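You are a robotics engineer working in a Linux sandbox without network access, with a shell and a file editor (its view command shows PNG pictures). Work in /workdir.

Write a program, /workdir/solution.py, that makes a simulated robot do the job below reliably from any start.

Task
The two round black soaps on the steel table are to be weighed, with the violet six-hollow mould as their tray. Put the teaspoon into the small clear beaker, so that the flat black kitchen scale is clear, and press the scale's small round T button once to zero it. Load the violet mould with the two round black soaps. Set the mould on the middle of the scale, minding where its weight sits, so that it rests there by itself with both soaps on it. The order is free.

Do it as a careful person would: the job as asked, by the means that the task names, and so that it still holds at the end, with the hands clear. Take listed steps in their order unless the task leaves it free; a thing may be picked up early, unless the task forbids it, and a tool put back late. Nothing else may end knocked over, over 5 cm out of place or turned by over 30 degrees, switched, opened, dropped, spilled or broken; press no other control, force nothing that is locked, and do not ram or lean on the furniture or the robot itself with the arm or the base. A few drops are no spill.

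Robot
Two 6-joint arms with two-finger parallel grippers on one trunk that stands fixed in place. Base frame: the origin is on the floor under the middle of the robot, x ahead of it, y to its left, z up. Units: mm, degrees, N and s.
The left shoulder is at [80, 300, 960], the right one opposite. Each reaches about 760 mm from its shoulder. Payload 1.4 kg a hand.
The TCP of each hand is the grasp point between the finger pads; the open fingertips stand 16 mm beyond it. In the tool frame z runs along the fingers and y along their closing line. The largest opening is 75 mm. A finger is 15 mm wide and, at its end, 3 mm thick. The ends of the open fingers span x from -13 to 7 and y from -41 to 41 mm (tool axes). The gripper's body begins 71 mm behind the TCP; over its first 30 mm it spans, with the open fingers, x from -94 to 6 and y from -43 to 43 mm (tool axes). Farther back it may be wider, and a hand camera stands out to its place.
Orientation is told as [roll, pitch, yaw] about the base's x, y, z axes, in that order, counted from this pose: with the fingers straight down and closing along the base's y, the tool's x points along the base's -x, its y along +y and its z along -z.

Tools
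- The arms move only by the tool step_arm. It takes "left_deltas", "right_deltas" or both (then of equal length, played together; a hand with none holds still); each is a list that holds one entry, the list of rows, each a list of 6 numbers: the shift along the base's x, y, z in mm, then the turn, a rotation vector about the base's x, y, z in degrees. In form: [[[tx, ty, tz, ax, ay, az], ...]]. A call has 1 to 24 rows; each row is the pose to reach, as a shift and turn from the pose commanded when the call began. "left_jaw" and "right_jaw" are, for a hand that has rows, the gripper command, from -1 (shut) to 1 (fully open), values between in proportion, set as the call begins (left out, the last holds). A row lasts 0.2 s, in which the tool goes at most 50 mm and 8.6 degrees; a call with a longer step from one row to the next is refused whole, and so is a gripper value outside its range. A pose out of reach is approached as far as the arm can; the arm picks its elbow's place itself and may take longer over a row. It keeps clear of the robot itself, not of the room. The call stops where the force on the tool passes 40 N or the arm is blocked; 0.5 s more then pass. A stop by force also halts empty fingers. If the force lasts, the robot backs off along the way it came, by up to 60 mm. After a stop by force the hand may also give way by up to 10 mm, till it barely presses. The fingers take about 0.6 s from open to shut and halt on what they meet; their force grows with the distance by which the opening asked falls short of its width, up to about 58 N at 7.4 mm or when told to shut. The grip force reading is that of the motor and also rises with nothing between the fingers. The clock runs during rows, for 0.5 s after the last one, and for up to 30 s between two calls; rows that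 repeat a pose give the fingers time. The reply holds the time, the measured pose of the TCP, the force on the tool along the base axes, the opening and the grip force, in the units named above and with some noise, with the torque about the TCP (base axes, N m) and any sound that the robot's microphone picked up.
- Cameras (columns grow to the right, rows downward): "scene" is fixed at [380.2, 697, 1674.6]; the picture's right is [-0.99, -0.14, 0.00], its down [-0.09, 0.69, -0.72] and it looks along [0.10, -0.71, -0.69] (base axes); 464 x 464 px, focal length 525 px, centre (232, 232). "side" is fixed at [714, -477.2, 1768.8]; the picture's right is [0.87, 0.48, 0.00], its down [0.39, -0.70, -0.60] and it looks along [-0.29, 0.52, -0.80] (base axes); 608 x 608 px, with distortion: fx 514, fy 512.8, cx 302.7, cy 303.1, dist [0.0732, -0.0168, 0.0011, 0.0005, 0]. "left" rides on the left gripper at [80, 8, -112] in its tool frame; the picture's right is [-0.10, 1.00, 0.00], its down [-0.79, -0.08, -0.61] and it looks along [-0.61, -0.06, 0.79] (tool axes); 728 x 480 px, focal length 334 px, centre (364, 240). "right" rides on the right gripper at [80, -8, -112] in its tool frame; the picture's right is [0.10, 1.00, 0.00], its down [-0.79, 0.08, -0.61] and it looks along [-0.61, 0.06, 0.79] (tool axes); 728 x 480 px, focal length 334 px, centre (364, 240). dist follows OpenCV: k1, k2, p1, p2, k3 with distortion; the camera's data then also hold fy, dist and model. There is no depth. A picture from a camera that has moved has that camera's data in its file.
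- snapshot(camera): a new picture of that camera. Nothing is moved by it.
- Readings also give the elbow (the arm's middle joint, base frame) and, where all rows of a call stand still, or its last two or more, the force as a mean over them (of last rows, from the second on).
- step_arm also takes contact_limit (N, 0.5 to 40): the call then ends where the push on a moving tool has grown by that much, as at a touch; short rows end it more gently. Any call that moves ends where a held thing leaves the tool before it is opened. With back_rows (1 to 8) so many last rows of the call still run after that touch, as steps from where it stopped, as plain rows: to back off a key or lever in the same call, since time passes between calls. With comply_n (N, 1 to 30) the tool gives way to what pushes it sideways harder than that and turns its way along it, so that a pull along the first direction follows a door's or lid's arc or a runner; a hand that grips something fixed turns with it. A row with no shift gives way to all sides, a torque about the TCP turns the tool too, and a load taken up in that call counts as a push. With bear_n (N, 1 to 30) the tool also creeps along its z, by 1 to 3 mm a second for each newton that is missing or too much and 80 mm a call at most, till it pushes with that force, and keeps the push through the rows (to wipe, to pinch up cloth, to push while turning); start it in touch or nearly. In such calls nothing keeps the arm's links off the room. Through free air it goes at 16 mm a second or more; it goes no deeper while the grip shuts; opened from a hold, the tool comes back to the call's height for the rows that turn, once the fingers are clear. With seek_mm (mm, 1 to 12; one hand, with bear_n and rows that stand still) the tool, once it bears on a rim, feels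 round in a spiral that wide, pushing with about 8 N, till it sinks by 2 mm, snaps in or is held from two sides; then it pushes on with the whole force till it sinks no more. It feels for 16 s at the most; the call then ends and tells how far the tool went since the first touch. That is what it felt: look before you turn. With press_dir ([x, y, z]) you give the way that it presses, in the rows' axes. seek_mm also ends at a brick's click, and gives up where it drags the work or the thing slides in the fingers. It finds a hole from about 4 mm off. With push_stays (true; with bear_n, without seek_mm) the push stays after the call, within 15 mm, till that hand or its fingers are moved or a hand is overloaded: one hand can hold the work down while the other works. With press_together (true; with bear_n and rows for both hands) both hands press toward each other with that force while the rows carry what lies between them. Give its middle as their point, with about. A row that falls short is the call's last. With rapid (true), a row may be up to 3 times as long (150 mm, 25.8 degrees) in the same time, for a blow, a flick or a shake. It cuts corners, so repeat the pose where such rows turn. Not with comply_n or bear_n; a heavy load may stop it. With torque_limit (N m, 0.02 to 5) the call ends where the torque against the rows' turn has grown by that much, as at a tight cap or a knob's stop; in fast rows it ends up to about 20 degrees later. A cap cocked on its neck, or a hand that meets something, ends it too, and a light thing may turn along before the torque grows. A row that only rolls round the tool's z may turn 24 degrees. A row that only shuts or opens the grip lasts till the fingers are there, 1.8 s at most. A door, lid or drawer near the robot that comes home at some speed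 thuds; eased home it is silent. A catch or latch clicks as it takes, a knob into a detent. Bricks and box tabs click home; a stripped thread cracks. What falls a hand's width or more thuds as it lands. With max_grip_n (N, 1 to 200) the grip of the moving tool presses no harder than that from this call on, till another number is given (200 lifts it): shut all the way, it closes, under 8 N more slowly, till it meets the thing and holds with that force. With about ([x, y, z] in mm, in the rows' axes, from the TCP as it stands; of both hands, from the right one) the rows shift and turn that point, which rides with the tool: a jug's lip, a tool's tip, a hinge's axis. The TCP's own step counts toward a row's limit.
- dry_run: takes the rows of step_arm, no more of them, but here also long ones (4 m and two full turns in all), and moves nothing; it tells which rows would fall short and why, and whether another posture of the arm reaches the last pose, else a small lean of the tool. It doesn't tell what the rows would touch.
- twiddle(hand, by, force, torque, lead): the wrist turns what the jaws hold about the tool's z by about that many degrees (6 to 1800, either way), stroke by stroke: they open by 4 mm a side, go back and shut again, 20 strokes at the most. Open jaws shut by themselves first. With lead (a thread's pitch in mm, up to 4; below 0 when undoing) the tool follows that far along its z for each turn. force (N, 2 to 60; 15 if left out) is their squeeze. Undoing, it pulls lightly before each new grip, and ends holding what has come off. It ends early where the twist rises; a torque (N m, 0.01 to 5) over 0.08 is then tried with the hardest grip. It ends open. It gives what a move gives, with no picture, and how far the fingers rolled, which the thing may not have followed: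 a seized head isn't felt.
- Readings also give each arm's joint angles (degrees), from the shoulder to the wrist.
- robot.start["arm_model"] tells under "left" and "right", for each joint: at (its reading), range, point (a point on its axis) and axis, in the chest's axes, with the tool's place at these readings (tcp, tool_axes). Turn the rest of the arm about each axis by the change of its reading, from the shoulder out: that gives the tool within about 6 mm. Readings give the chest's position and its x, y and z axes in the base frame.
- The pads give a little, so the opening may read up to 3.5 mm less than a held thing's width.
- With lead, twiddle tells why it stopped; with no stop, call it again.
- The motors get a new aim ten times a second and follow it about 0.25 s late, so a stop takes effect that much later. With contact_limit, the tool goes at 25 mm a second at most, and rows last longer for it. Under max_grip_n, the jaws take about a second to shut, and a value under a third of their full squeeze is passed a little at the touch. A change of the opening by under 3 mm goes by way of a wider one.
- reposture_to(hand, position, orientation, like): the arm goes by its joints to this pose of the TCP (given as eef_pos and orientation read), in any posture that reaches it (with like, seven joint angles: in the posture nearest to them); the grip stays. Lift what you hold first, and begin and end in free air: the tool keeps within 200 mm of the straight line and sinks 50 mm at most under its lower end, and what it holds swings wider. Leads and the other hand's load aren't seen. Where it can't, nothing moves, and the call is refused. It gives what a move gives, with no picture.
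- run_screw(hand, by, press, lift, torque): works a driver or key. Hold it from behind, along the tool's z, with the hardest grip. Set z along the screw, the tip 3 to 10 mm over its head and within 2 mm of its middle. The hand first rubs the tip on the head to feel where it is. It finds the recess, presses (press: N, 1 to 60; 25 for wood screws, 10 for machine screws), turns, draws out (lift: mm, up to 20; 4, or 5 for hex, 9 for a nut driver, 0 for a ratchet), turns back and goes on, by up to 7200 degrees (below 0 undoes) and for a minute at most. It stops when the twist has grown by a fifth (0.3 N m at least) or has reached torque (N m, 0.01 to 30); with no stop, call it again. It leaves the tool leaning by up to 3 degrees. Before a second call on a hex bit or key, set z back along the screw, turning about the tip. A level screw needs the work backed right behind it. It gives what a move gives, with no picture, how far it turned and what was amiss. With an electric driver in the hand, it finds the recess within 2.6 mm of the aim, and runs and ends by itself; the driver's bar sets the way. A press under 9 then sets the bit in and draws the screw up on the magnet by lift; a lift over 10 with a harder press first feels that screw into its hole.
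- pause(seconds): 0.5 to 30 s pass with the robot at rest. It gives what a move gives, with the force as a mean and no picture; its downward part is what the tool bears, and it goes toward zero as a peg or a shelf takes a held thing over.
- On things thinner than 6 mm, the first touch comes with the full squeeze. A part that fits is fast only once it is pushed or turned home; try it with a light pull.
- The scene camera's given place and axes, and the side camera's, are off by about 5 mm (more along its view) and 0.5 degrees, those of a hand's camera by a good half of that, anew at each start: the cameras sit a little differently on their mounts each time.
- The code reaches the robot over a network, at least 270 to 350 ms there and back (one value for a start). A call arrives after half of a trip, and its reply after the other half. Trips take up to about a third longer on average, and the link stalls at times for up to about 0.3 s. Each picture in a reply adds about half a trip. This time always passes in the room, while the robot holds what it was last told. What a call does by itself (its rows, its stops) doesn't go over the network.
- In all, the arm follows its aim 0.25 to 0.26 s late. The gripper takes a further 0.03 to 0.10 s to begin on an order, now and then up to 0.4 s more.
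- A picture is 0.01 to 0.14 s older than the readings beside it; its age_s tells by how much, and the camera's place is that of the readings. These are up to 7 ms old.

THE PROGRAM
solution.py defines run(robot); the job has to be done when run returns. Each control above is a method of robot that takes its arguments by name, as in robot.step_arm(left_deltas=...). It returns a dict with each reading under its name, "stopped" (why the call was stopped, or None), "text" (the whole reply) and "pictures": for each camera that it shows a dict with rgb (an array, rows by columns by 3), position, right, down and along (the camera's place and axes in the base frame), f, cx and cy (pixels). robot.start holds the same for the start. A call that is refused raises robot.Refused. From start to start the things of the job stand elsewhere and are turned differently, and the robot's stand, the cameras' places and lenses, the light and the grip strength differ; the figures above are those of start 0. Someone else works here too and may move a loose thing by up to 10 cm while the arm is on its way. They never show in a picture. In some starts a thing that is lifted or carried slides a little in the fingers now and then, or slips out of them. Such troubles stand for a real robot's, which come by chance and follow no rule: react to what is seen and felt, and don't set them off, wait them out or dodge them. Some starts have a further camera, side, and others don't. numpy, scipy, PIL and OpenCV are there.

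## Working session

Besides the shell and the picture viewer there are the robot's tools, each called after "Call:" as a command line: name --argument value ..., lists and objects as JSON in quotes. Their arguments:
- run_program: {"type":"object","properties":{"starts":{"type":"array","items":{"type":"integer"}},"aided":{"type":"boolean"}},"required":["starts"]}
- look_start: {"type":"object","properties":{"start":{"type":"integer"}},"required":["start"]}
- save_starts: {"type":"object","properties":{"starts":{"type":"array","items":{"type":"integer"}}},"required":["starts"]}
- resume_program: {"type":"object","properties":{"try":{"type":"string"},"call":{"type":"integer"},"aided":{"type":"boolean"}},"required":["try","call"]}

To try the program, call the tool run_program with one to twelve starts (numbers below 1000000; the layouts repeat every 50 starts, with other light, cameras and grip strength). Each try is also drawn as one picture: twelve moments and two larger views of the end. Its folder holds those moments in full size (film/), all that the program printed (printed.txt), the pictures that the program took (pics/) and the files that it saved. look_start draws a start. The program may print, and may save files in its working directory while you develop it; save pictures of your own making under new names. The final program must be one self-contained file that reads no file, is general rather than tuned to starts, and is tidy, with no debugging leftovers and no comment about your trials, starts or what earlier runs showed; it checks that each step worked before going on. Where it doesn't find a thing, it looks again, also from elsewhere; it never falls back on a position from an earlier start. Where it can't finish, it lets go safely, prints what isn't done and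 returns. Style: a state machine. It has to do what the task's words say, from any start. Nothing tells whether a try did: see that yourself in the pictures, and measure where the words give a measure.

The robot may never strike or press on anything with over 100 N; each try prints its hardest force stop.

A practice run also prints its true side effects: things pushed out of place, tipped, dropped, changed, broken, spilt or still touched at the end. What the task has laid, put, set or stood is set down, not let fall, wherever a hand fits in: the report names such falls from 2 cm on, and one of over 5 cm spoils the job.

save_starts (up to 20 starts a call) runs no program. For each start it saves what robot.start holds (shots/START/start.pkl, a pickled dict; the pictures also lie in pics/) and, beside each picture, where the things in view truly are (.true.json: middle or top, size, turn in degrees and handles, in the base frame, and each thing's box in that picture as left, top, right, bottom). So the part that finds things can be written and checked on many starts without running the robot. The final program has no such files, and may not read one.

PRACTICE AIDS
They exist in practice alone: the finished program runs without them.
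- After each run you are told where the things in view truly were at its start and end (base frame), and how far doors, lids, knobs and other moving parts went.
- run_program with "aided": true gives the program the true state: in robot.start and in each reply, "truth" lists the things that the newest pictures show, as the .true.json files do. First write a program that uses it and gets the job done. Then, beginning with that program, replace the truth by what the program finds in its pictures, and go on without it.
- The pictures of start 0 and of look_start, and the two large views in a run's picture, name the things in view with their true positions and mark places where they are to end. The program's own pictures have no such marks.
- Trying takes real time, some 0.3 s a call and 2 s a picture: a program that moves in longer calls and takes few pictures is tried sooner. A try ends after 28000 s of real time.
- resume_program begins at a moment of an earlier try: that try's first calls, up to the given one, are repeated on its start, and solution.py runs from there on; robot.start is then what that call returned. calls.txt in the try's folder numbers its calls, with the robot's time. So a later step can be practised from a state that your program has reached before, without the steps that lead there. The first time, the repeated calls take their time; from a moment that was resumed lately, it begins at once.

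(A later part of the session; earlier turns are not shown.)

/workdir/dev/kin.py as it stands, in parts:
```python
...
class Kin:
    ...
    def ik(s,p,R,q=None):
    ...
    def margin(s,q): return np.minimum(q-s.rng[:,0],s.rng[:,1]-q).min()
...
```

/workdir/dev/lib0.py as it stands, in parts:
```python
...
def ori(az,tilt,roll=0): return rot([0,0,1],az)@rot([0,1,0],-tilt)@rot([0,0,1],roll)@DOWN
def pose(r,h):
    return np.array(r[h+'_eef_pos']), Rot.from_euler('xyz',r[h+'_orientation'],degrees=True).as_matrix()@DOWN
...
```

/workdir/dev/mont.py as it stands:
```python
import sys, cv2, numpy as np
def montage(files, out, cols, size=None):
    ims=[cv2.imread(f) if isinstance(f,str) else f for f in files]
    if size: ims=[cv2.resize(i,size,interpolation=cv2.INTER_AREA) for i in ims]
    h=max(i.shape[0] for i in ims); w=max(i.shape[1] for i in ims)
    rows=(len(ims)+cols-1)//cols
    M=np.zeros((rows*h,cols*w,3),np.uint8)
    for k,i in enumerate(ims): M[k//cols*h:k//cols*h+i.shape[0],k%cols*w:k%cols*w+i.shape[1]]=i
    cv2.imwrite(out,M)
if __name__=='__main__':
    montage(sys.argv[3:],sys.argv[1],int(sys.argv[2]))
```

View /workdir/dev/m.png

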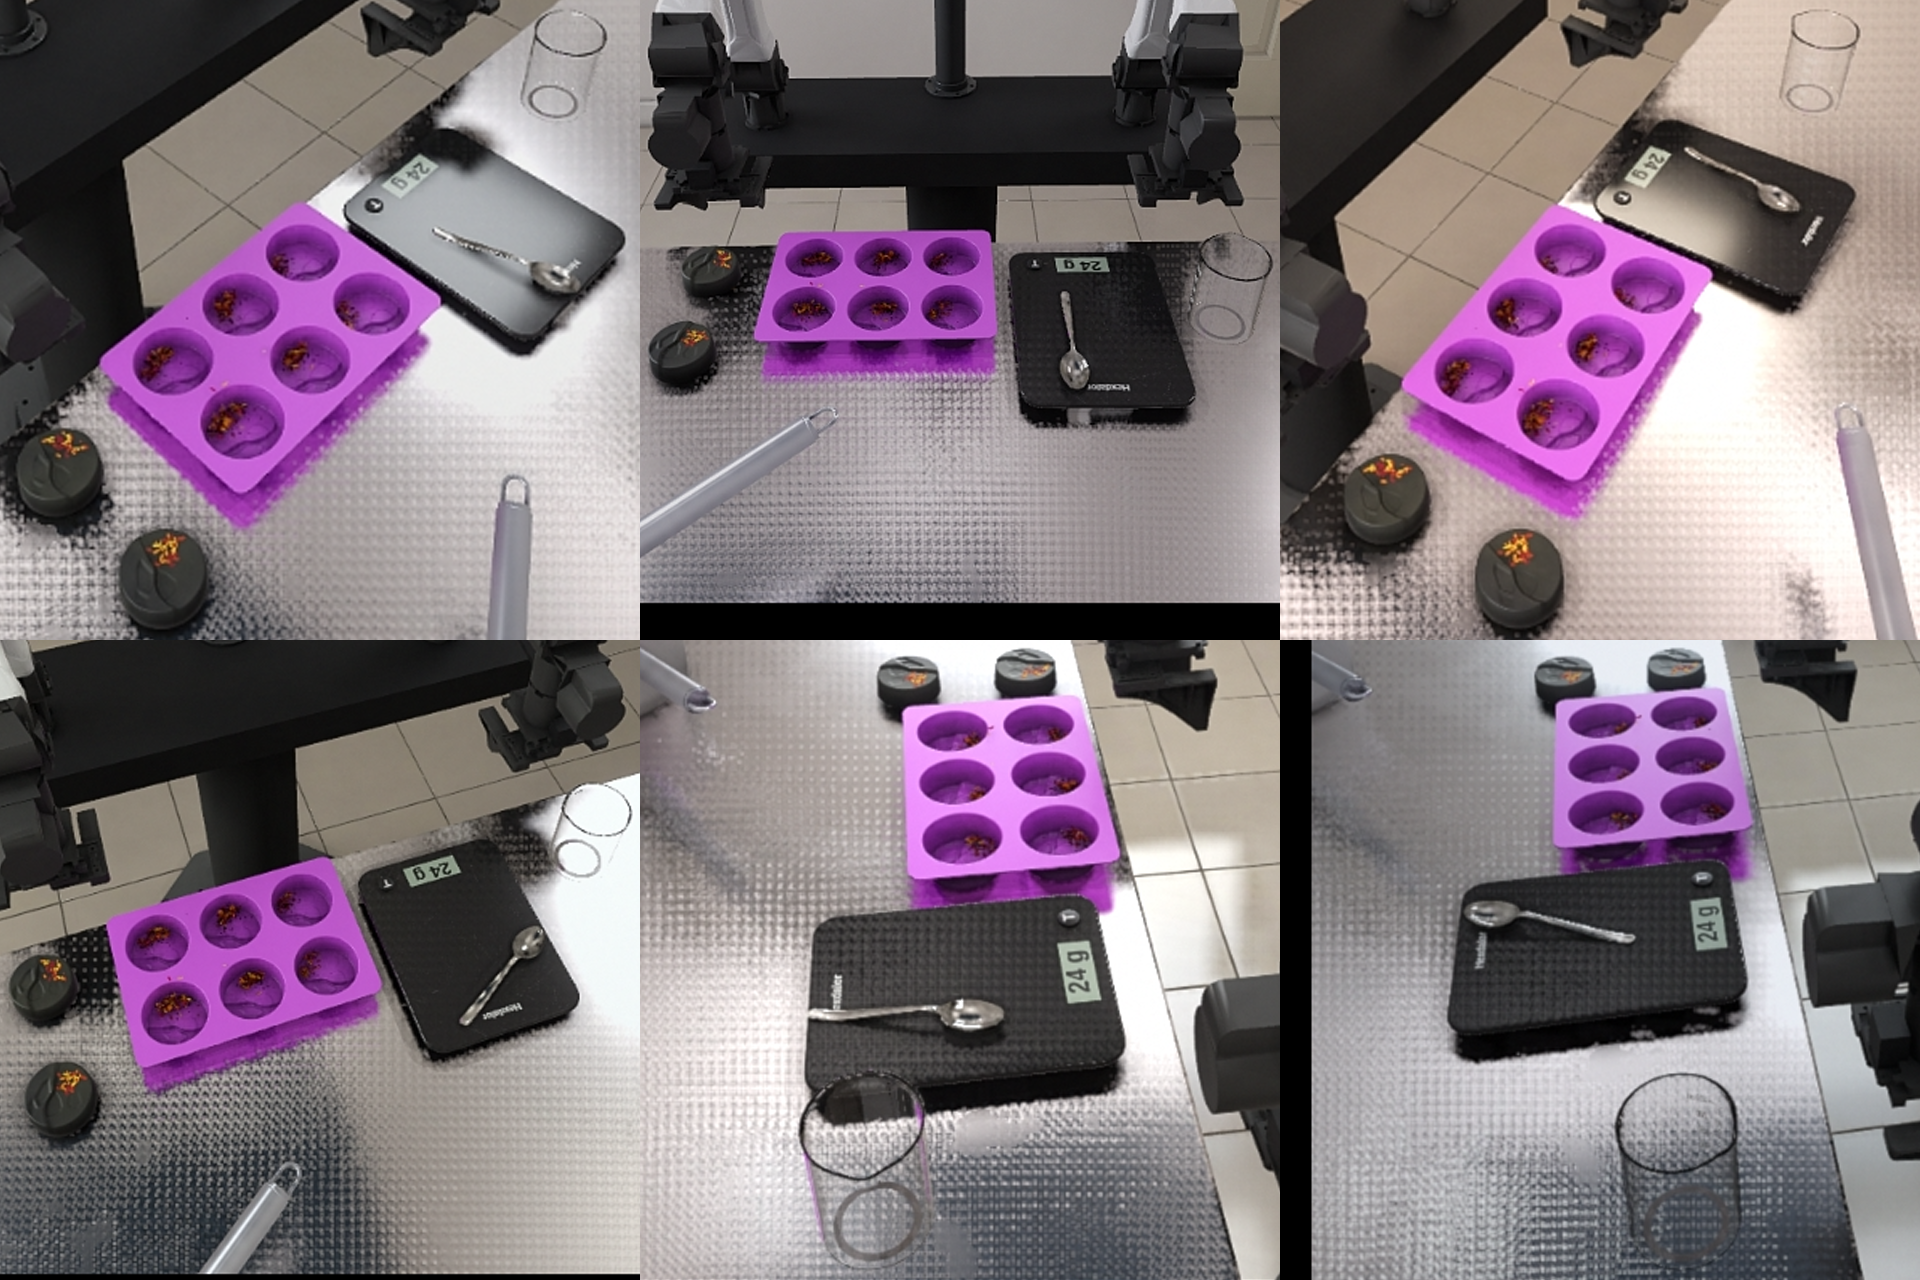

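```bash
cd /workdir/runs/005_start0/pics; rm ../../../dev/m.png; python3 ../../../dev/mont.py ../../../dev/m.png 3 003_left.png 007_left.png 010_left.png 014_left.png 017_left.png 008_right.png 011_right.png 018_right.png 037_right.png
```

```text
(no output)
```

View /workdir/dev/m.png

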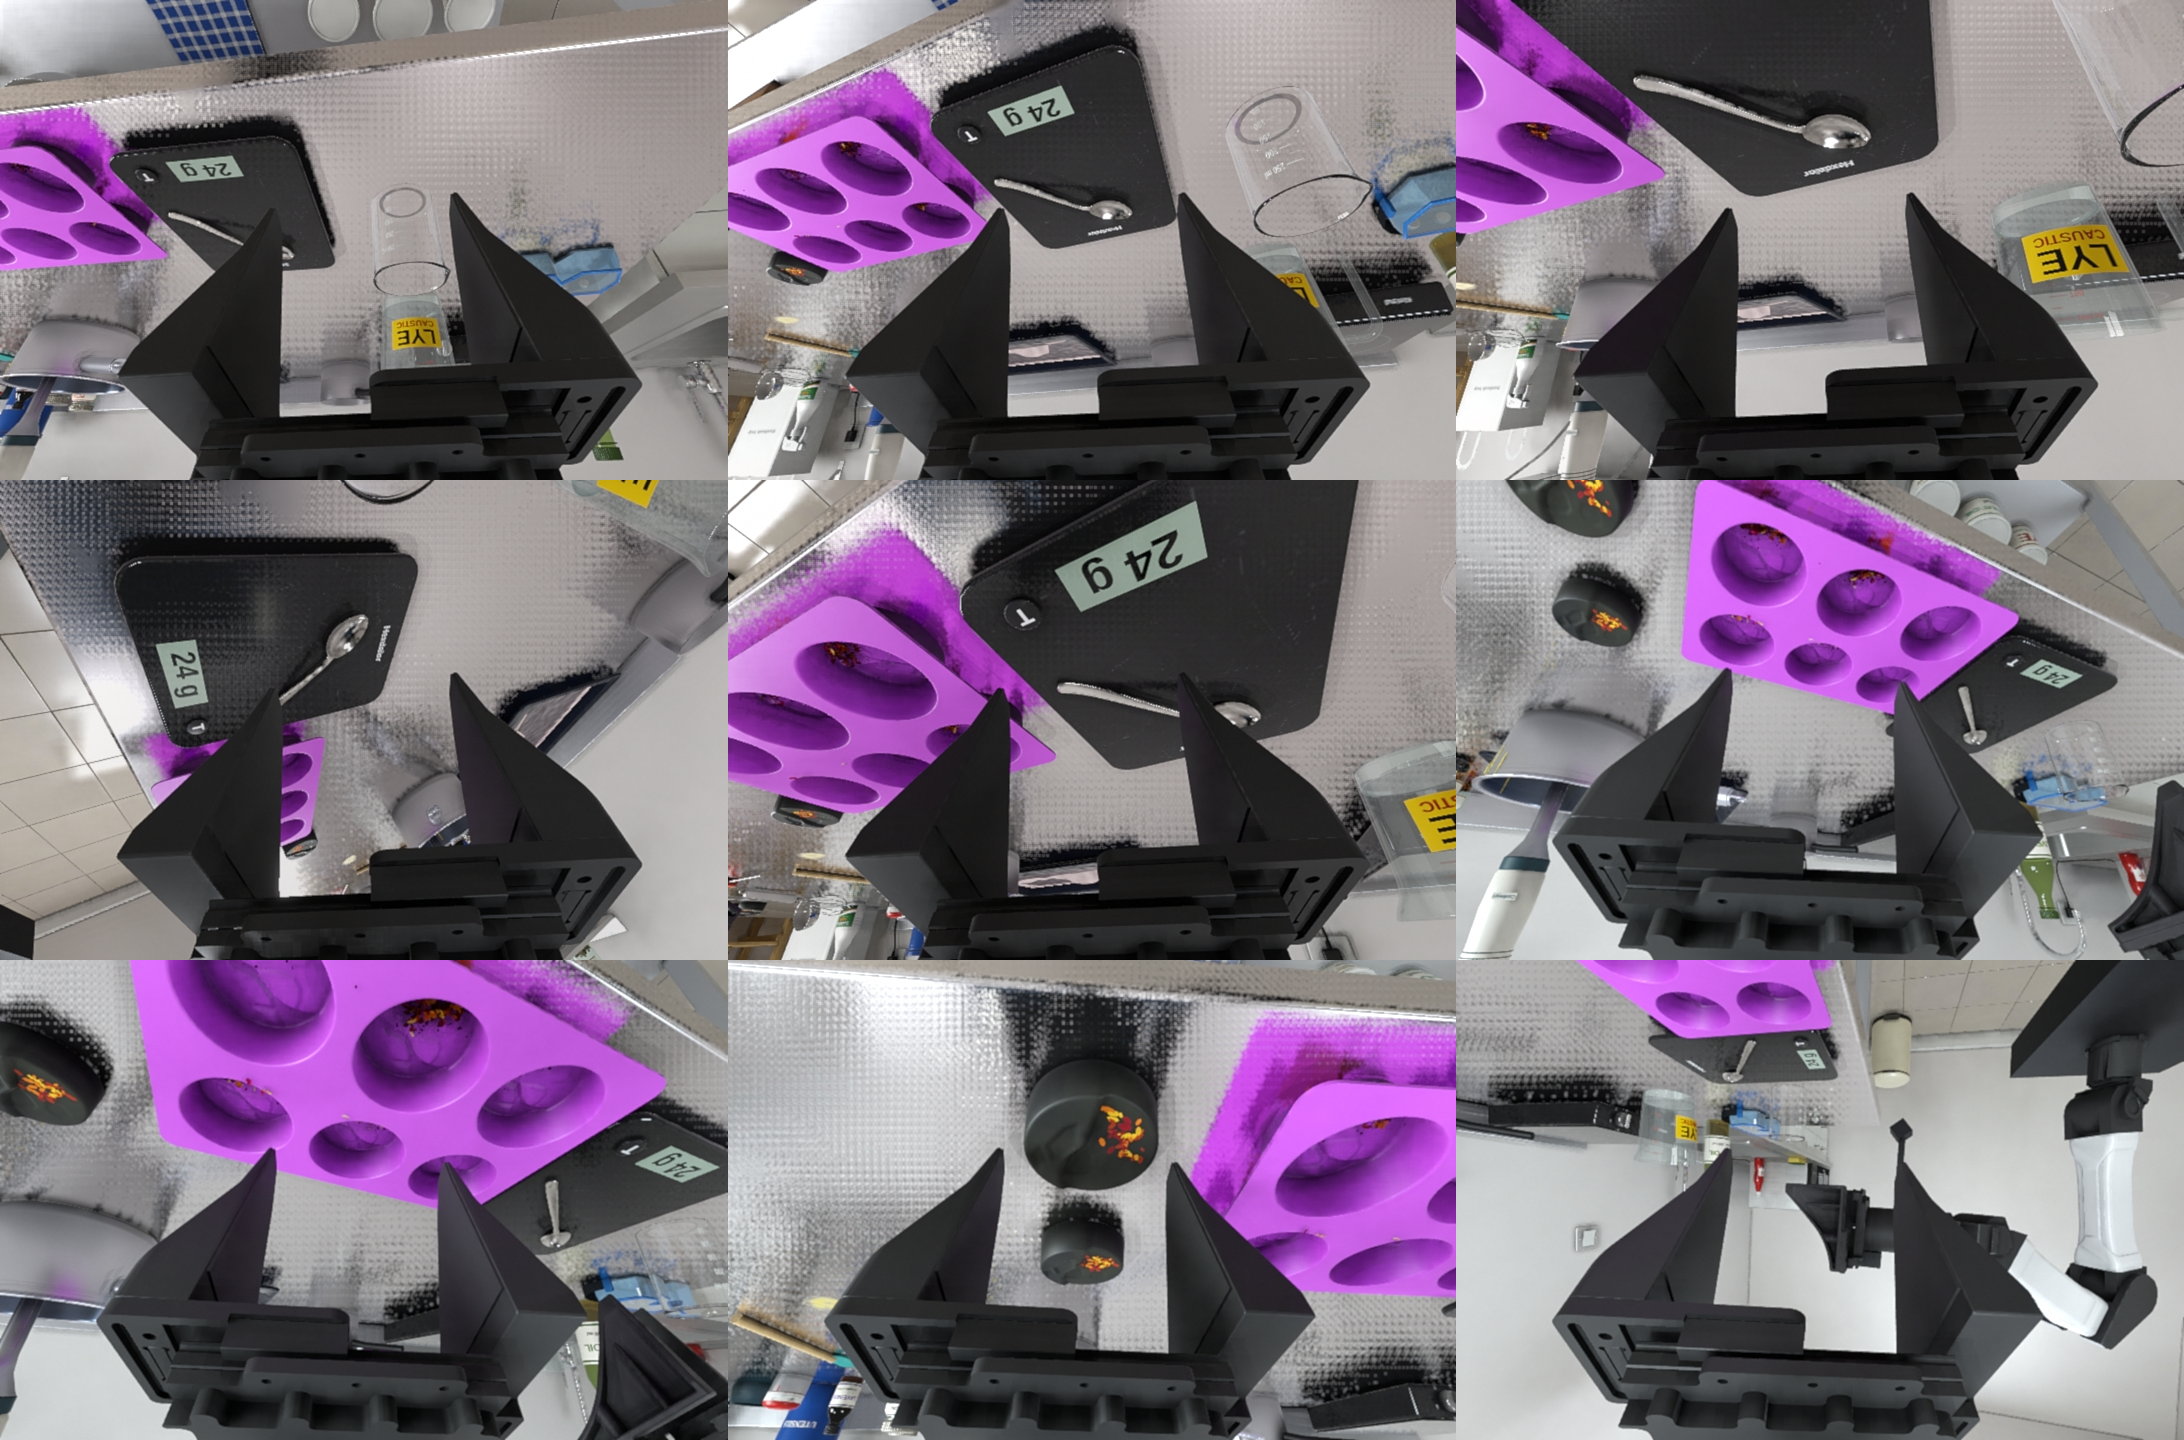

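```bash
cd /workdir; cat > dev/t.py <<'E'
import pickle, numpy as np, cv2, sys
sys.path.insert(0,'dev')
from lib0 import *
from mont import montage
log=pickle.load(open('runs/005_start0/log.pkl','rb'))
def proj(p,X):
    d=np.asarray(X,float)-p['position']; x=d@p['right']/(d@p['along']); y=d@p['down']/(d@p['along'])
    if 'dist' in p:
        k1,k2,p1,p2,k3=p['dist']; r=x*x+y*y; g=1+k1*r+k2*r*r+k3*r**3
        x,y=x*g+2*p1*x*y+p2*(r+2*x*x), y*g+p1*(r+2*y*y)+2*p2*x*y
    return np.stack([p['cx']+p['f']*x,p['cy']+p.get('fy',p['f'])*y],-1)
ims=[]
for c,r,rd in log[-3:]:
    p=r['pictures'][c]; P,R=pose(rd,'left')
    zz,xx=np.meshgrid(np.arange(-260,60,.5),np.arange(-140,140,.5))
    X=P+xx[...,None]*R[:,0]+zz[...,None]*R[:,2]
    uv=proj(p,X).astype(np.float32)
    im=cv2.remap(p['rgb'][...,::-1].copy(),uv[...,0],uv[...,1],cv2.INTER_CUBIC)
    im=(255*(im/255.)**.55).astype(np.uint8)
    for z in range(-240,60,20): cv2.line(im,(2*(z+260),0),(2*(z+260),560),(0,0,255) if z==0 else (0,160,0),1)
    for x in range(-120,140,20): cv2.line(im,(0,2*(x+140)),(640,2*(x+140)),(0,0,255) if x==0 else (0,160,0),1)
    ims.append(im)
montage(ims,'dev/m.png',3)
E
python3 dev/t.py
```

```text
(no output)
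```

View /workdir/dev/m.png

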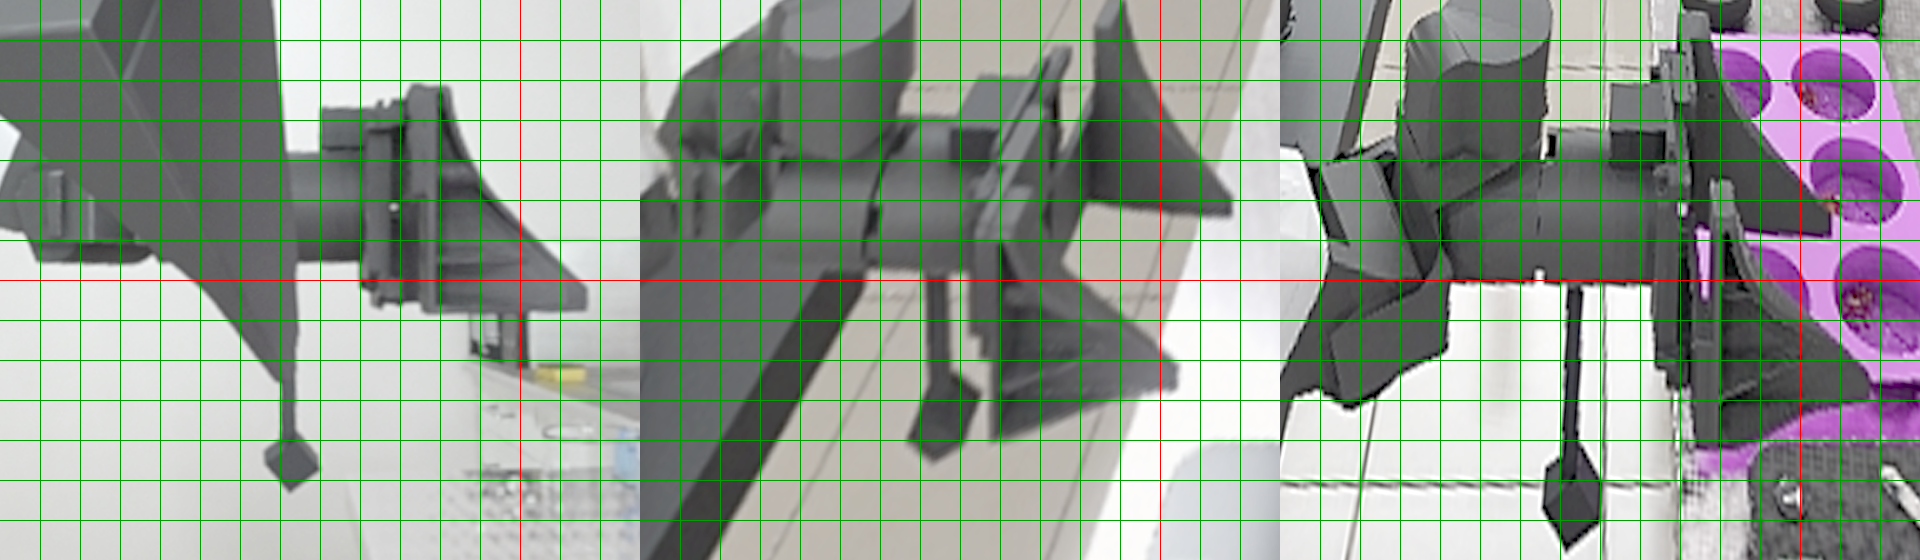

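```bash
cd /workdir; cat > dev/cam.py <<'E'
import numpy as np, cv2
from scipy.spatial.transform import Rotation as Rot
class Cam:
    def __init__(s,p):
        s.rgb=p['rgb']; s.c=np.array(p['position'],float)
        s.R=Rot.from_matrix(np.array([p['right'],p['down'],p['along']]).T).as_matrix()
        s.f=np.array([p['f'],p.get('fy',p['f'])]); s.pp=np.array([p['cx'],p['cy']]); s.dist=p.get('dist')
    def proj(s,X):
        d=(np.asarray(X,float)-s.c)@s.R; z=np.maximum(d[...,2],1e-3); x=d[...,0]/z; y=d[...,1]/z
        if s.dist is not None:
            k1,k2,p1,p2,k3=s.dist; r=x*x+y*y; g=1+k1*r+k2*r*r+k3*r**3
            x,y=x*g+2*p1*x*y+p2*(r+2*x*x), y*g+p1*(r+2*y*y)+2*p2*x*y
        return np.stack([x,y],-1)*s.f+s.pp-.5
    def rect(s,x0,x1,y0,y1,z,res):
        yy,xx=np.meshgrid(np.arange(y1,y0,-res),np.arange(x1,x0,-res))
        uv=s.proj(np.stack([xx,yy,0*xx+z],-1)).astype(np.float32)
        return cv2.remap(s.rgb[...,::-1].copy(),uv[...,0],uv[...,1],cv2.INTER_CUBIC)
E
cat > dev/t.py <<'E'
import pickle, numpy as np, cv2, sys, json, glob
sys.path.insert(0,'dev')
from cam import *
from mont import montage
# average rectified fixed-camera views, aligned by shift, round the mould and round the scale
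out=[]
for name,z,hx,hy in (('mould',930,110,150),('kitchen scale',918,130,110)):
  L=[]
  for i in range(50):
    if i==16: continue
    s=pickle.load(open(f'shots/{i}/start.pkl','rb'))
    for c in('scene','side'):
        th=[t for t in json.load(open(f'shots/{i}/pics/000_{c}.true.json'))['things'] if t['name'].endswith(name)]
        if not th: continue
        x,y,_=th[0]['centre']
        L.append(Cam(s['pictures'][c]).rect(x-hx,x+hx,y-hy,y+hy,z,.5).astype(np.float32))
  ref=np.median(L,0)
  for it in range(2):
    A=[];S=[]
    g=cv2.cvtColor(ref.astype(np.float32),cv2.COLOR_BGR2GRAY)
    for im in L:
        W=np.eye(2,3,dtype=np.float32)
        try: cc,W=cv2.findTransformECC(g,cv2.cvtColor(im,cv2.COLOR_BGR2GRAY),W,cv2.MOTION_TRANSLATION if it==0 else cv2.MOTION_EUCLIDEAN,(3,40,1e-4),None,9)
        except Exception: continue
        if cc>.6: A.append(cv2.warpAffine(im,W,g.shape[::-1],flags=cv2.INTER_LINEAR+cv2.WARP_INVERSE_MAP,borderMode=cv2.BORDER_REPLICATE)); S.append(W[:,2]/2)
    ref=np.median(A,0)
  print(name,len(A),np.mean(S,0),np.std(S,0))
  im=cv2.resize(ref.astype(np.uint8),None,fx=1.5,fy=1.5,interpolation=cv2.INTER_CUBIC)
  for k in range(-140,141,20):
    cv2.line(im,(3*(hy+k),0),(3*(hy+k),2000),(0,0,255) if k==0 else (0,160,0),1); cv2.line(im,(0,3*(hx+k)),(2000,3*(hx+k)),(0,0,255) if k==0 else (0,160,0),1)
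  out.append(im)
montage(out,'dev/m.png',2)
E
python3 dev/t.py
```

```text
mould 87 [-2.0503824   0.24852747] [7.8497505 5.6581726]
kitchen scale 70 [-3.196702  -1.0109985] [9.904728 6.558916]
```

View /workdir/dev/m.png

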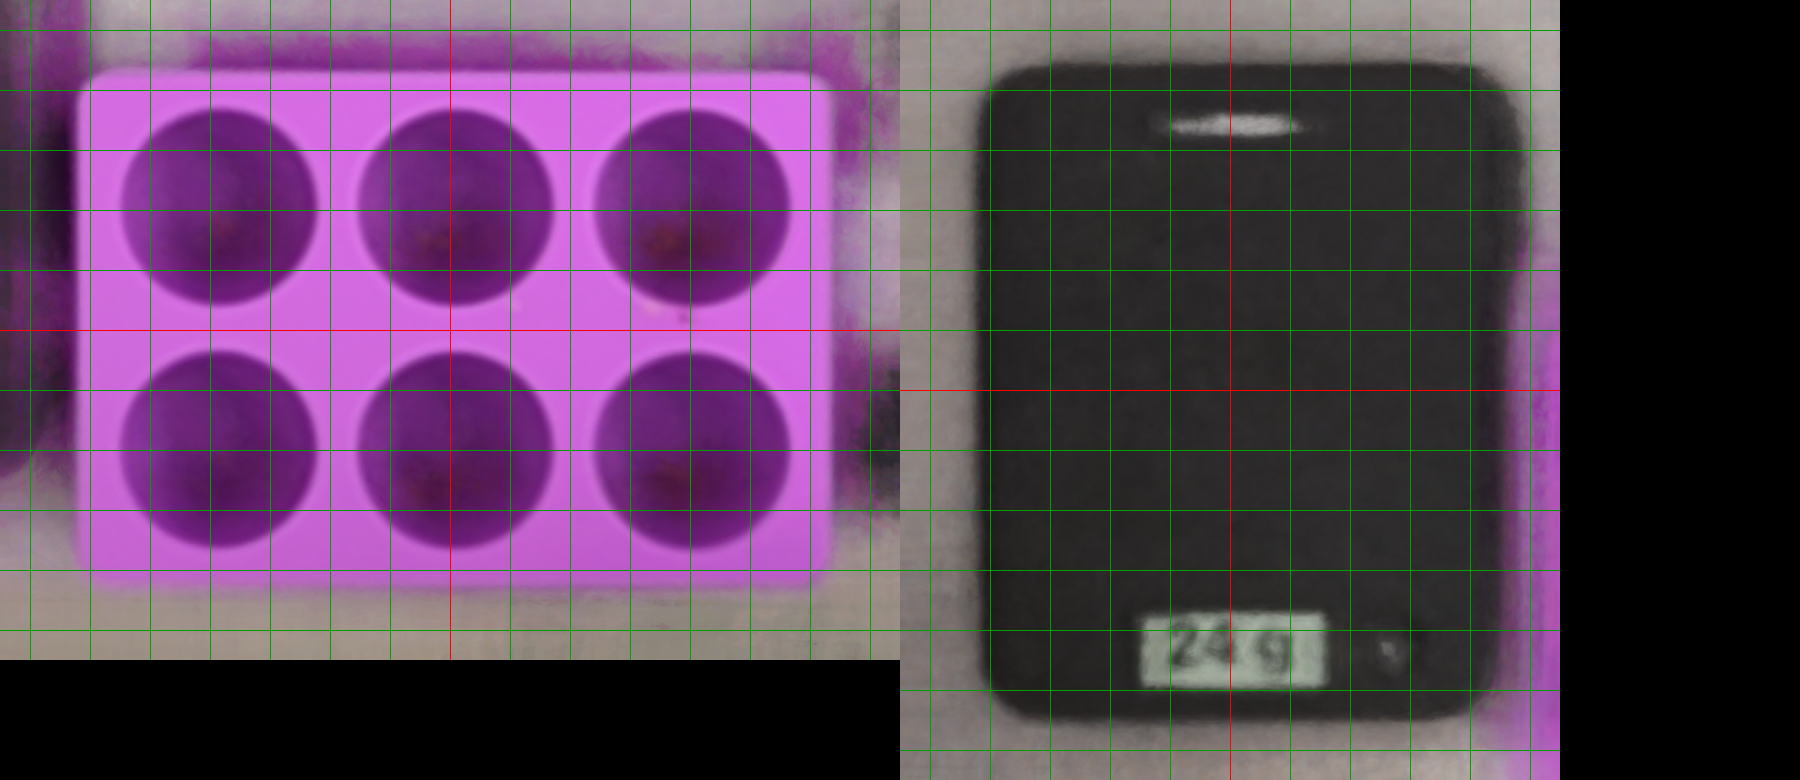

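```bash
cd /workdir; cat > dev/fit0.py <<'E'
import numpy as np, cv2, copy
from scipy.spatial.transform import Rotation as Rot
from scipy.ndimage import map_coordinates
from cam import Cam
def circle(cx,cy,r,z,step=5,a0=0,a1=360):
    a=np.radians(np.linspace(a0,a1,max(3,int(np.radians(a1-a0)*r/step)),endpoint=False))
    n=np.stack([np.cos(a),np.sin(a),0*a],1); return np.array([cx,cy,z])+r*n,n
def rrect(cx,cy,hx,hy,r,z,step=5):
    P=[];N=[]
    for k,(sx,sy) in enumerate(((1,1),(-1,1),(-1,-1),(1,-1))):
        if r>0:
            p,n=circle(cx+sx*(hx-r),cy+sy*(hy-r),r,z,step,90*k,90*k+90);P.append(p);N.append(n)
    for s in(1,-1):
        t=np.arange(-(hy-r)+step/2,hy-r,step); P.append(np.stack([0*t+cx+s*hx,cy+t,0*t+z],1));N.append(np.tile([s,0,0],(len(t),1)))
        t=np.arange(-(hx-r)+step/2,hx-r,step); P.append(np.stack([cx+t,0*t+cy+s*hy,0*t+z],1));N.append(np.tile([0,s,0],(len(t),1)))
    return np.vstack(P),np.vstack(N).astype(float)
def mould(r=33,a=40.5,b=79):
    L=[rrect(0,0,86,125.5,12,30)]+[(lambda p,n:(p,-n))(*circle(x,y,r,30)) for x in(-a,a) for y in(-b,0,b)]
    return np.vstack([l[0] for l in L]),np.vstack([l[1] for l in L]),np.concatenate([[k]*len(l[0]) for k,l in enumerate(L)])
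def feat(rgb):
    f=cv2.GaussianBlur(rgb.astype(np.float32),(0,0),.8)
    return np.minimum(f[...,0],f[...,2])-.7*f[...,1]
def normals(cam,P,N):
    T=np.cross([0,0,1.],N); u=cam.proj(P); t=cam.proj(P+.5*T)-u; n=np.stack([t[:,1],-t[:,0]],1); n/=np.linalg.norm(n,axis=1)[:,None]+1e-9
    n*=np.sign(((cam.proj(P+.5*N)-u)*n).sum(1))[:,None]
    return u,n
def moved(cam,x):
    c=copy.copy(cam); c.c=cam.c+x[:3]; c.R=Rot.from_rotvec(np.radians(x[3:])).as_matrix()@cam.R; return c
def fit(cam,P,N,F,coarse=70):
    H,W=F.shape
    G=cv2.GaussianBlur(F,(0,0),3); gx=cv2.Sobel(G,cv2.CV_32F,1,0)/8; gy=cv2.Sobel(G,cv2.CV_32F,0,1)/8
    m=np.hypot(gx,gy)+1.5; gx/=m; gy/=m
    best=(-1,None)
    if coarse:
      pad=coarse+2; GX=np.pad(gx,pad); GY=np.pad(gy,pad)
      for roll in(-6,-3,0,3,6):
       for dz in (-12,0,12):
        c=moved(cam,np.r_[cam.R[:,2]*dz,cam.R[:,2]*roll]); u,n=normals(c,P,N); ok=(u[:,0]>0)&(u[:,0]<W-1)&(u[:,1]>0)&(u[:,1]<H-1)
        S=np.zeros((coarse+1,coarse+1),np.float32)
        for (a,b),(p,q) in zip(u[ok].astype(int)+2,n[ok]): S-=p*GX[b:b+2*coarse+1:2,a:a+2*coarse+1:2]+q*GY[b:b+2*coarse+1:2,a:a+2*coarse+1:2]
        j,i=np.unravel_index(S.argmax(),S.shape)
        if S.max()>best[0]: best=(S.max(),c,np.array([2*i-coarse,2*j-coarse]))
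      cam=best[1]; sh=best[2]
    else: sh=np.zeros(2)
    for it,rg in enumerate((16,12,9,6,4,3,2,2)):
        u,n=normals(cam,P,N); s=np.arange(-rg-1,rg+1.01,.5)
        q=(u+sh)[:,None]+s[None,:,None]*n[:,None]
        pr=map_coordinates(F,[q[...,1],q[...,0]],order=1,cval=np.nan)
        g=(pr[:,:-2]-pr[:,2:]); ok=np.isfinite(g).all(1); g=np.nan_to_num(g)
        k=np.clip(g.argmax(1),1,g.shape[1]-2); I=np.arange(len(k)); a,b,c=g[I,k-1],g[I,k],g[I,k+1]
        d=s[1:-1][k]+.5*np.clip(.5*(a-c)/np.minimum(a-2*b+c,-1e-6),-1,1)+n@sh; ok&=b>3; sh=sh*0
        J=np.stack([((moved(cam,e*.01).proj(P)-u)*n).sum(1)/.01 for e in np.eye(6)],1)
        x=np.zeros(6); w=ok*1.
        for _ in range(6):
            x=np.linalg.solve((J*w[:,None]).T@J+np.diag([.002]*3+[.02]*3)*rg,(J*w[:,None]).T@d); e=d-J@x
            w=ok/(1+(e/(rg/4))**2)**2
        cam=moved(cam,x)
    return cam,e,ok,n,u
E
cat > dev/t.py <<'E'
import pickle, sys
sys.path.insert(0,'dev')
from fit0 import *
from lib0 import pose
from mont import montage
np.set_printoptions(precision=1,suppress=True,linewidth=150)
log=pickle.load(open('runs/005_start0/log.pkl','rb'))
P,N,K=mould(); P=P+[520,-80,900]; ims=[]
for c,r,rd in log:
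    if c not in('left','right'): continue
    cam=Cam(r['pictures'][c]); c2,e,ok,n,u=fit(cam,P,N,feat(cam.rgb))
    p,R=pose(rd,c); Q=c2.R@cam.R.T; p2=c2.c+Q@(p-cam.c); inl=ok&(abs(e)<1)
    print(c,p,'dTCP',p2-p,'dRot',Rot.from_matrix(Q).as_rotvec(degrees=True),inl.sum(),ok.sum(),np.round([np.median(e[inl&(K==k)]) if (inl&(K==k)).any() else 0 for k in range(7)],2).tolist(), 'cam in tool',R.T@(cam.c-p))
    im=cam.rgb[...,::-1].copy()
    for a,b in zip(c2.proj(P),inl): cv2.circle(im,tuple(np.clip(a,-999,2000).round().astype(int)),1,(0,255,0) if b else (0,0,255),-1)
    ims.append(im[:330])
montage(ims,'dev/m.png',4,(485,220))
E
python3 dev/t.py
```

```text
left [ 398.5  299.6 1063.3] dTCP [ 0.4 -1.2 -6. ] dRot [-0.8  2.  -0.8] 206 210 [0.16, 0.0, 0.08, 0.1, 0.2, 0.13, 0.25] cam in tool [  79.2    8.  -111.3]
right [ 395.1 -299.9 1063.6] dTCP [-3.8  3.5  3.3] dRot [ 0.4  0.3 -2. ] 282 299 [0.13, 0.28, 0.27, -0.05, 0.29, 0.15, 0.04] cam in tool [  79.4   -9.1 -111.4]
left [ 451.2  203.2 1062.4] dTCP [ 0.3  4.  -5.7] dRot [-0.   2.2 -0.5] 346 350 [0.19, 0.08, 0.05, 0.04, 0.19, 0.15, 0.19] cam in tool [  79.     7.2 -111.2]
right [ 432.7 -130.5 1062.6] dTCP [-4.3  1.5  2.1] dRot [ 0.1  0.5 -2. ] 328 343 [0.03, 0.11, 0.26, -0.08, 0.15, 0.04, -0.03] cam in tool [  79.4   -9.  -111.6]
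left [ 561.7  170.7 1023.2] dTCP [ 1.3  4.5 -8.2] dRot [ 0.1  2.2 -0.7] 161 164 [0.04, 0.0, 0.0, -0.02, 0.0, 0.06, 0.07] cam in tool [  78.8    8.  -111.2]
right [ 497.1 -101.2  997.4] dTCP [-4.1  1.   1.5] dRot [ 0.1  0.6 -1.9] 269 287 [0.04, 0.1, 0.25, -0.22, 0.02, 0.07, -0.1] cam in tool [  79.7   -8.9 -111.5]
left [ 539.8  235.2 1070.8] dTCP [  7.4  -7.  -17.2] dRot [-0.7  3.  -1.5] 142 153 [0.04, 0.03, 0.0, 0.0, 0.06, 0.05, -0.08] cam in tool [  79.6    9.  -110.7]
right [ 484.9 -275.8  974. ] dTCP [-2.9  3.7  2.4] dRot [ 0.2  0.4 -1.7] 162 180 [-0.01, 0.07, 0.19, 0.0, 0.15, 0.11, 0.05] cam in tool [  79.7   -8.6 -111.4]
left [501.6 114.2 978.7] dTCP [ 0.5  6.7 -6.8] dRot [ 0.5  2.3 -0.4] 258 268 [0.14, 0.06, 0.06, 0.01, 0.08, 0.08, 0.04] cam in tool [  79.1    7.6 -111.6]
right [ 480.7 -282.3  944.9] dTCP [-2.7  3.7  2. ] dRot [ 0.3  0.5 -1.7] 124 153 [0.03, 0.07, 0.07, 0.0, 0.02, 0.12, 0.05] cam in tool [  79.5   -8.6 -111.7]
right [ 478.3 -160.1  957.9] dTCP [-3.5  0.7  2.7] dRot [-0.1  0.4 -2.1] 255 283 [0.03, -0.08, 0.01, -0.12, -0.18, -0.01, -0.05] cam in tool [  79.3   -8.4 -111.5]
right [ 477.3 -160.4  956.7] dTCP [-3.5  0.9  2.4] dRot [-0.1  0.5 -2. ] 258 288 [0.01, -0.02, 0.12, -0.12, -0.22, 0.02, -0.04] cam in tool [  79.4   -8.8 -111.7]
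right [ 520.6 -118.7  964.9] dTCP [-3.6  1.2  1.8] dRot [ 0.1  0.6 -1.9] 229 258 [0.07, 0.03, 0.17, -0.23, 0.06, 0.01, -0.11] cam in tool [  79.8   -9.  -111.7]
right [ 520.2 -119.3  963.5] dTCP [-3.5  1.   1.6] dRot [ 0.   0.6 -1.9] 225 262 [0.04, -0.05, 0.19, -0.16, 0.01, 0.08, -0.04] cam in tool [  79.3   -8.3 -111.7]
right [ 400.5 -148.6 1094.3] dTCP [-5.4 -0.3  1.1] dRot [-0.6  1.8 -1.1] 130 134 [0.03, 0.0, 0.0, 0.01, 0.0, 0.23, 0.03] cam in tool [  80.3   -8.8 -112.2]
```

View /workdir/dev/m.png

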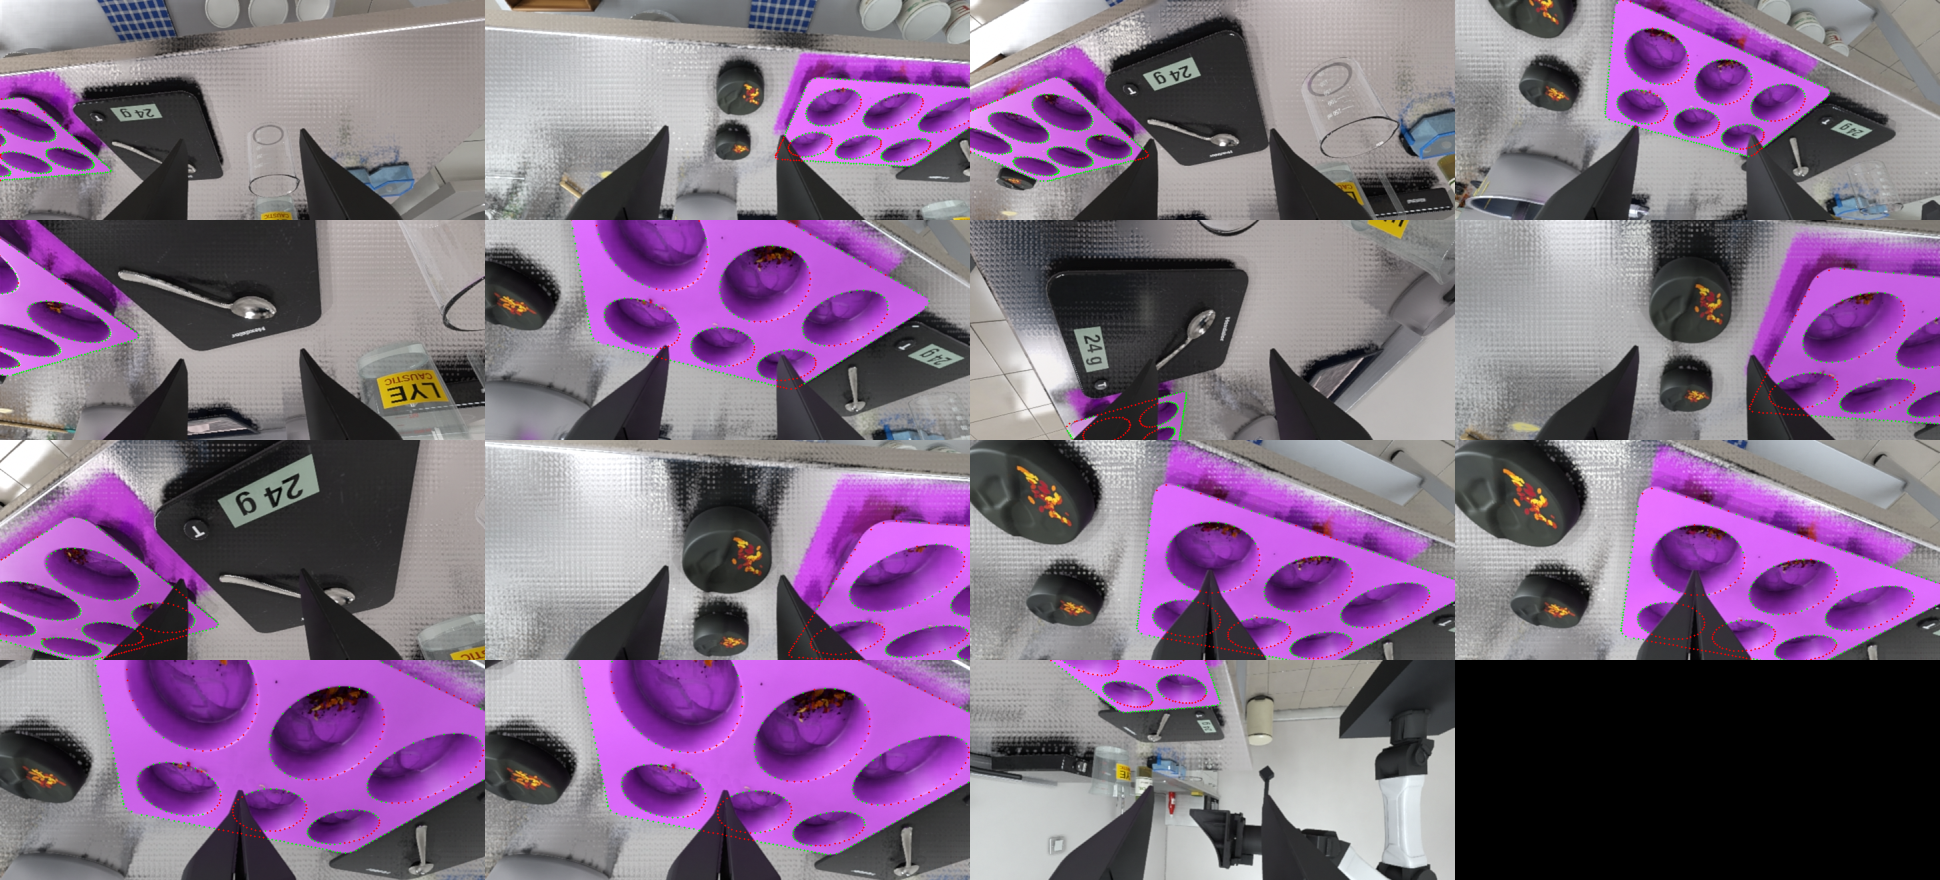

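```bash
cd /workdir; (cat dev/lib0.py; sed -n '/^class Kin/,/def margin/p' dev/kin.py) > solution.py; cat >> solution.py <<'E'
def run(robot):
    rng=np.random.default_rng(1)
    st=robot.start
    K={h:Kin(st,h) for h in('left','right')}
    cmd={h:pose(st,h) for h in K}
    truth={t['name']:t for t in st['truth']}
    m=np.array(truth['left violet soap mould']['centre'])
    log=[];pics=[]
    def go(tg,speed=35,hold=1):
        n=1;D={}
        for h,(p,R) in tg.items():
            d=np.r_[np.array(p)-cmd[h][0],Rot.from_matrix(R@cmd[h][1].T).as_rotvec(degrees=True)]
            D[h]=d; n=max(n,int(np.ceil(max(np.linalg.norm(d[:3])/speed,np.linalg.norm(d[3:])/7)))); cmd[h]=(np.array(p,float),R)
        r=robot.step_arm(**{h+'_deltas':[[(d*min(k,n)/n).tolist() for k in range(1,n+1+hold)]] for h,d in D.items()})
        if r['stopped'] or 'reach' in r['text']: print(tg,r['text'])
        log.append((dict(cmd),r,n,hold)); return r
    def snap(c):
        r=robot.snapshot(camera=c); pics.append((c,r,log[-1][1]))
    go({h:(cmd[h][0]+[0,0,140],ori(0,12)) for h in K})
    home={'left':(np.array([400,300,1070.]),ori(0,22)),'right':(np.array([400,-300,1070.]),ori(0,22))}
    go(home); snap('left'); snap('right')
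    for h,sg in(('left',1),('right',-1)):
        k=0
        while k<11:
            p=np.array([rng.uniform(380,640),m[1]+(rng.uniform(20,270) if sg>0 else rng.uniform(-200,60)),rng.uniform(1040,1100) if sg>0 else rng.uniform(1000,1080)])
            R=ori(rng.uniform(-60,20)*sg,rng.uniform(10,50),rng.uniform(-80,80))
            q=K[h].ik(p,R)
            if q is None or K[h].margin(q)<5: continue
            c=p+R@[80,0,-112]; al=R@[-.61,0,.79]; dn=R@[-.79,0,-.61]; v=m-c
            if v@al<0 or not -.6<(v@dn)/(v@al)<-.15 or abs(v@R[:,1]/(v@al))>.7: continue
            ok=True
            for t in np.linspace(0,1,8):
                q=K[h].ik(cmd[h][0]+(p-cmd[h][0])*t,Rot.from_rotvec(Rot.from_matrix(R@cmd[h][1].T).as_rotvec()*t).as_matrix()@cmd[h][1])
                ok&=q is not None and K[h].margin(q)>2
            if not ok: continue
            go({h:(p,R)}); snap(h); k+=1
            if k%3==0:
                go({h:(p,R)},hold=5)
                for j in range(5): go({h:(cmd[h][0]+rng.normal(0,3,3),R)},hold=0)
                go({h:(p,R)})
        go({h:home[h]})
    pickle.dump((st,log,pics),open('log.pkl','wb'))
E
```

```text
(no output)
```

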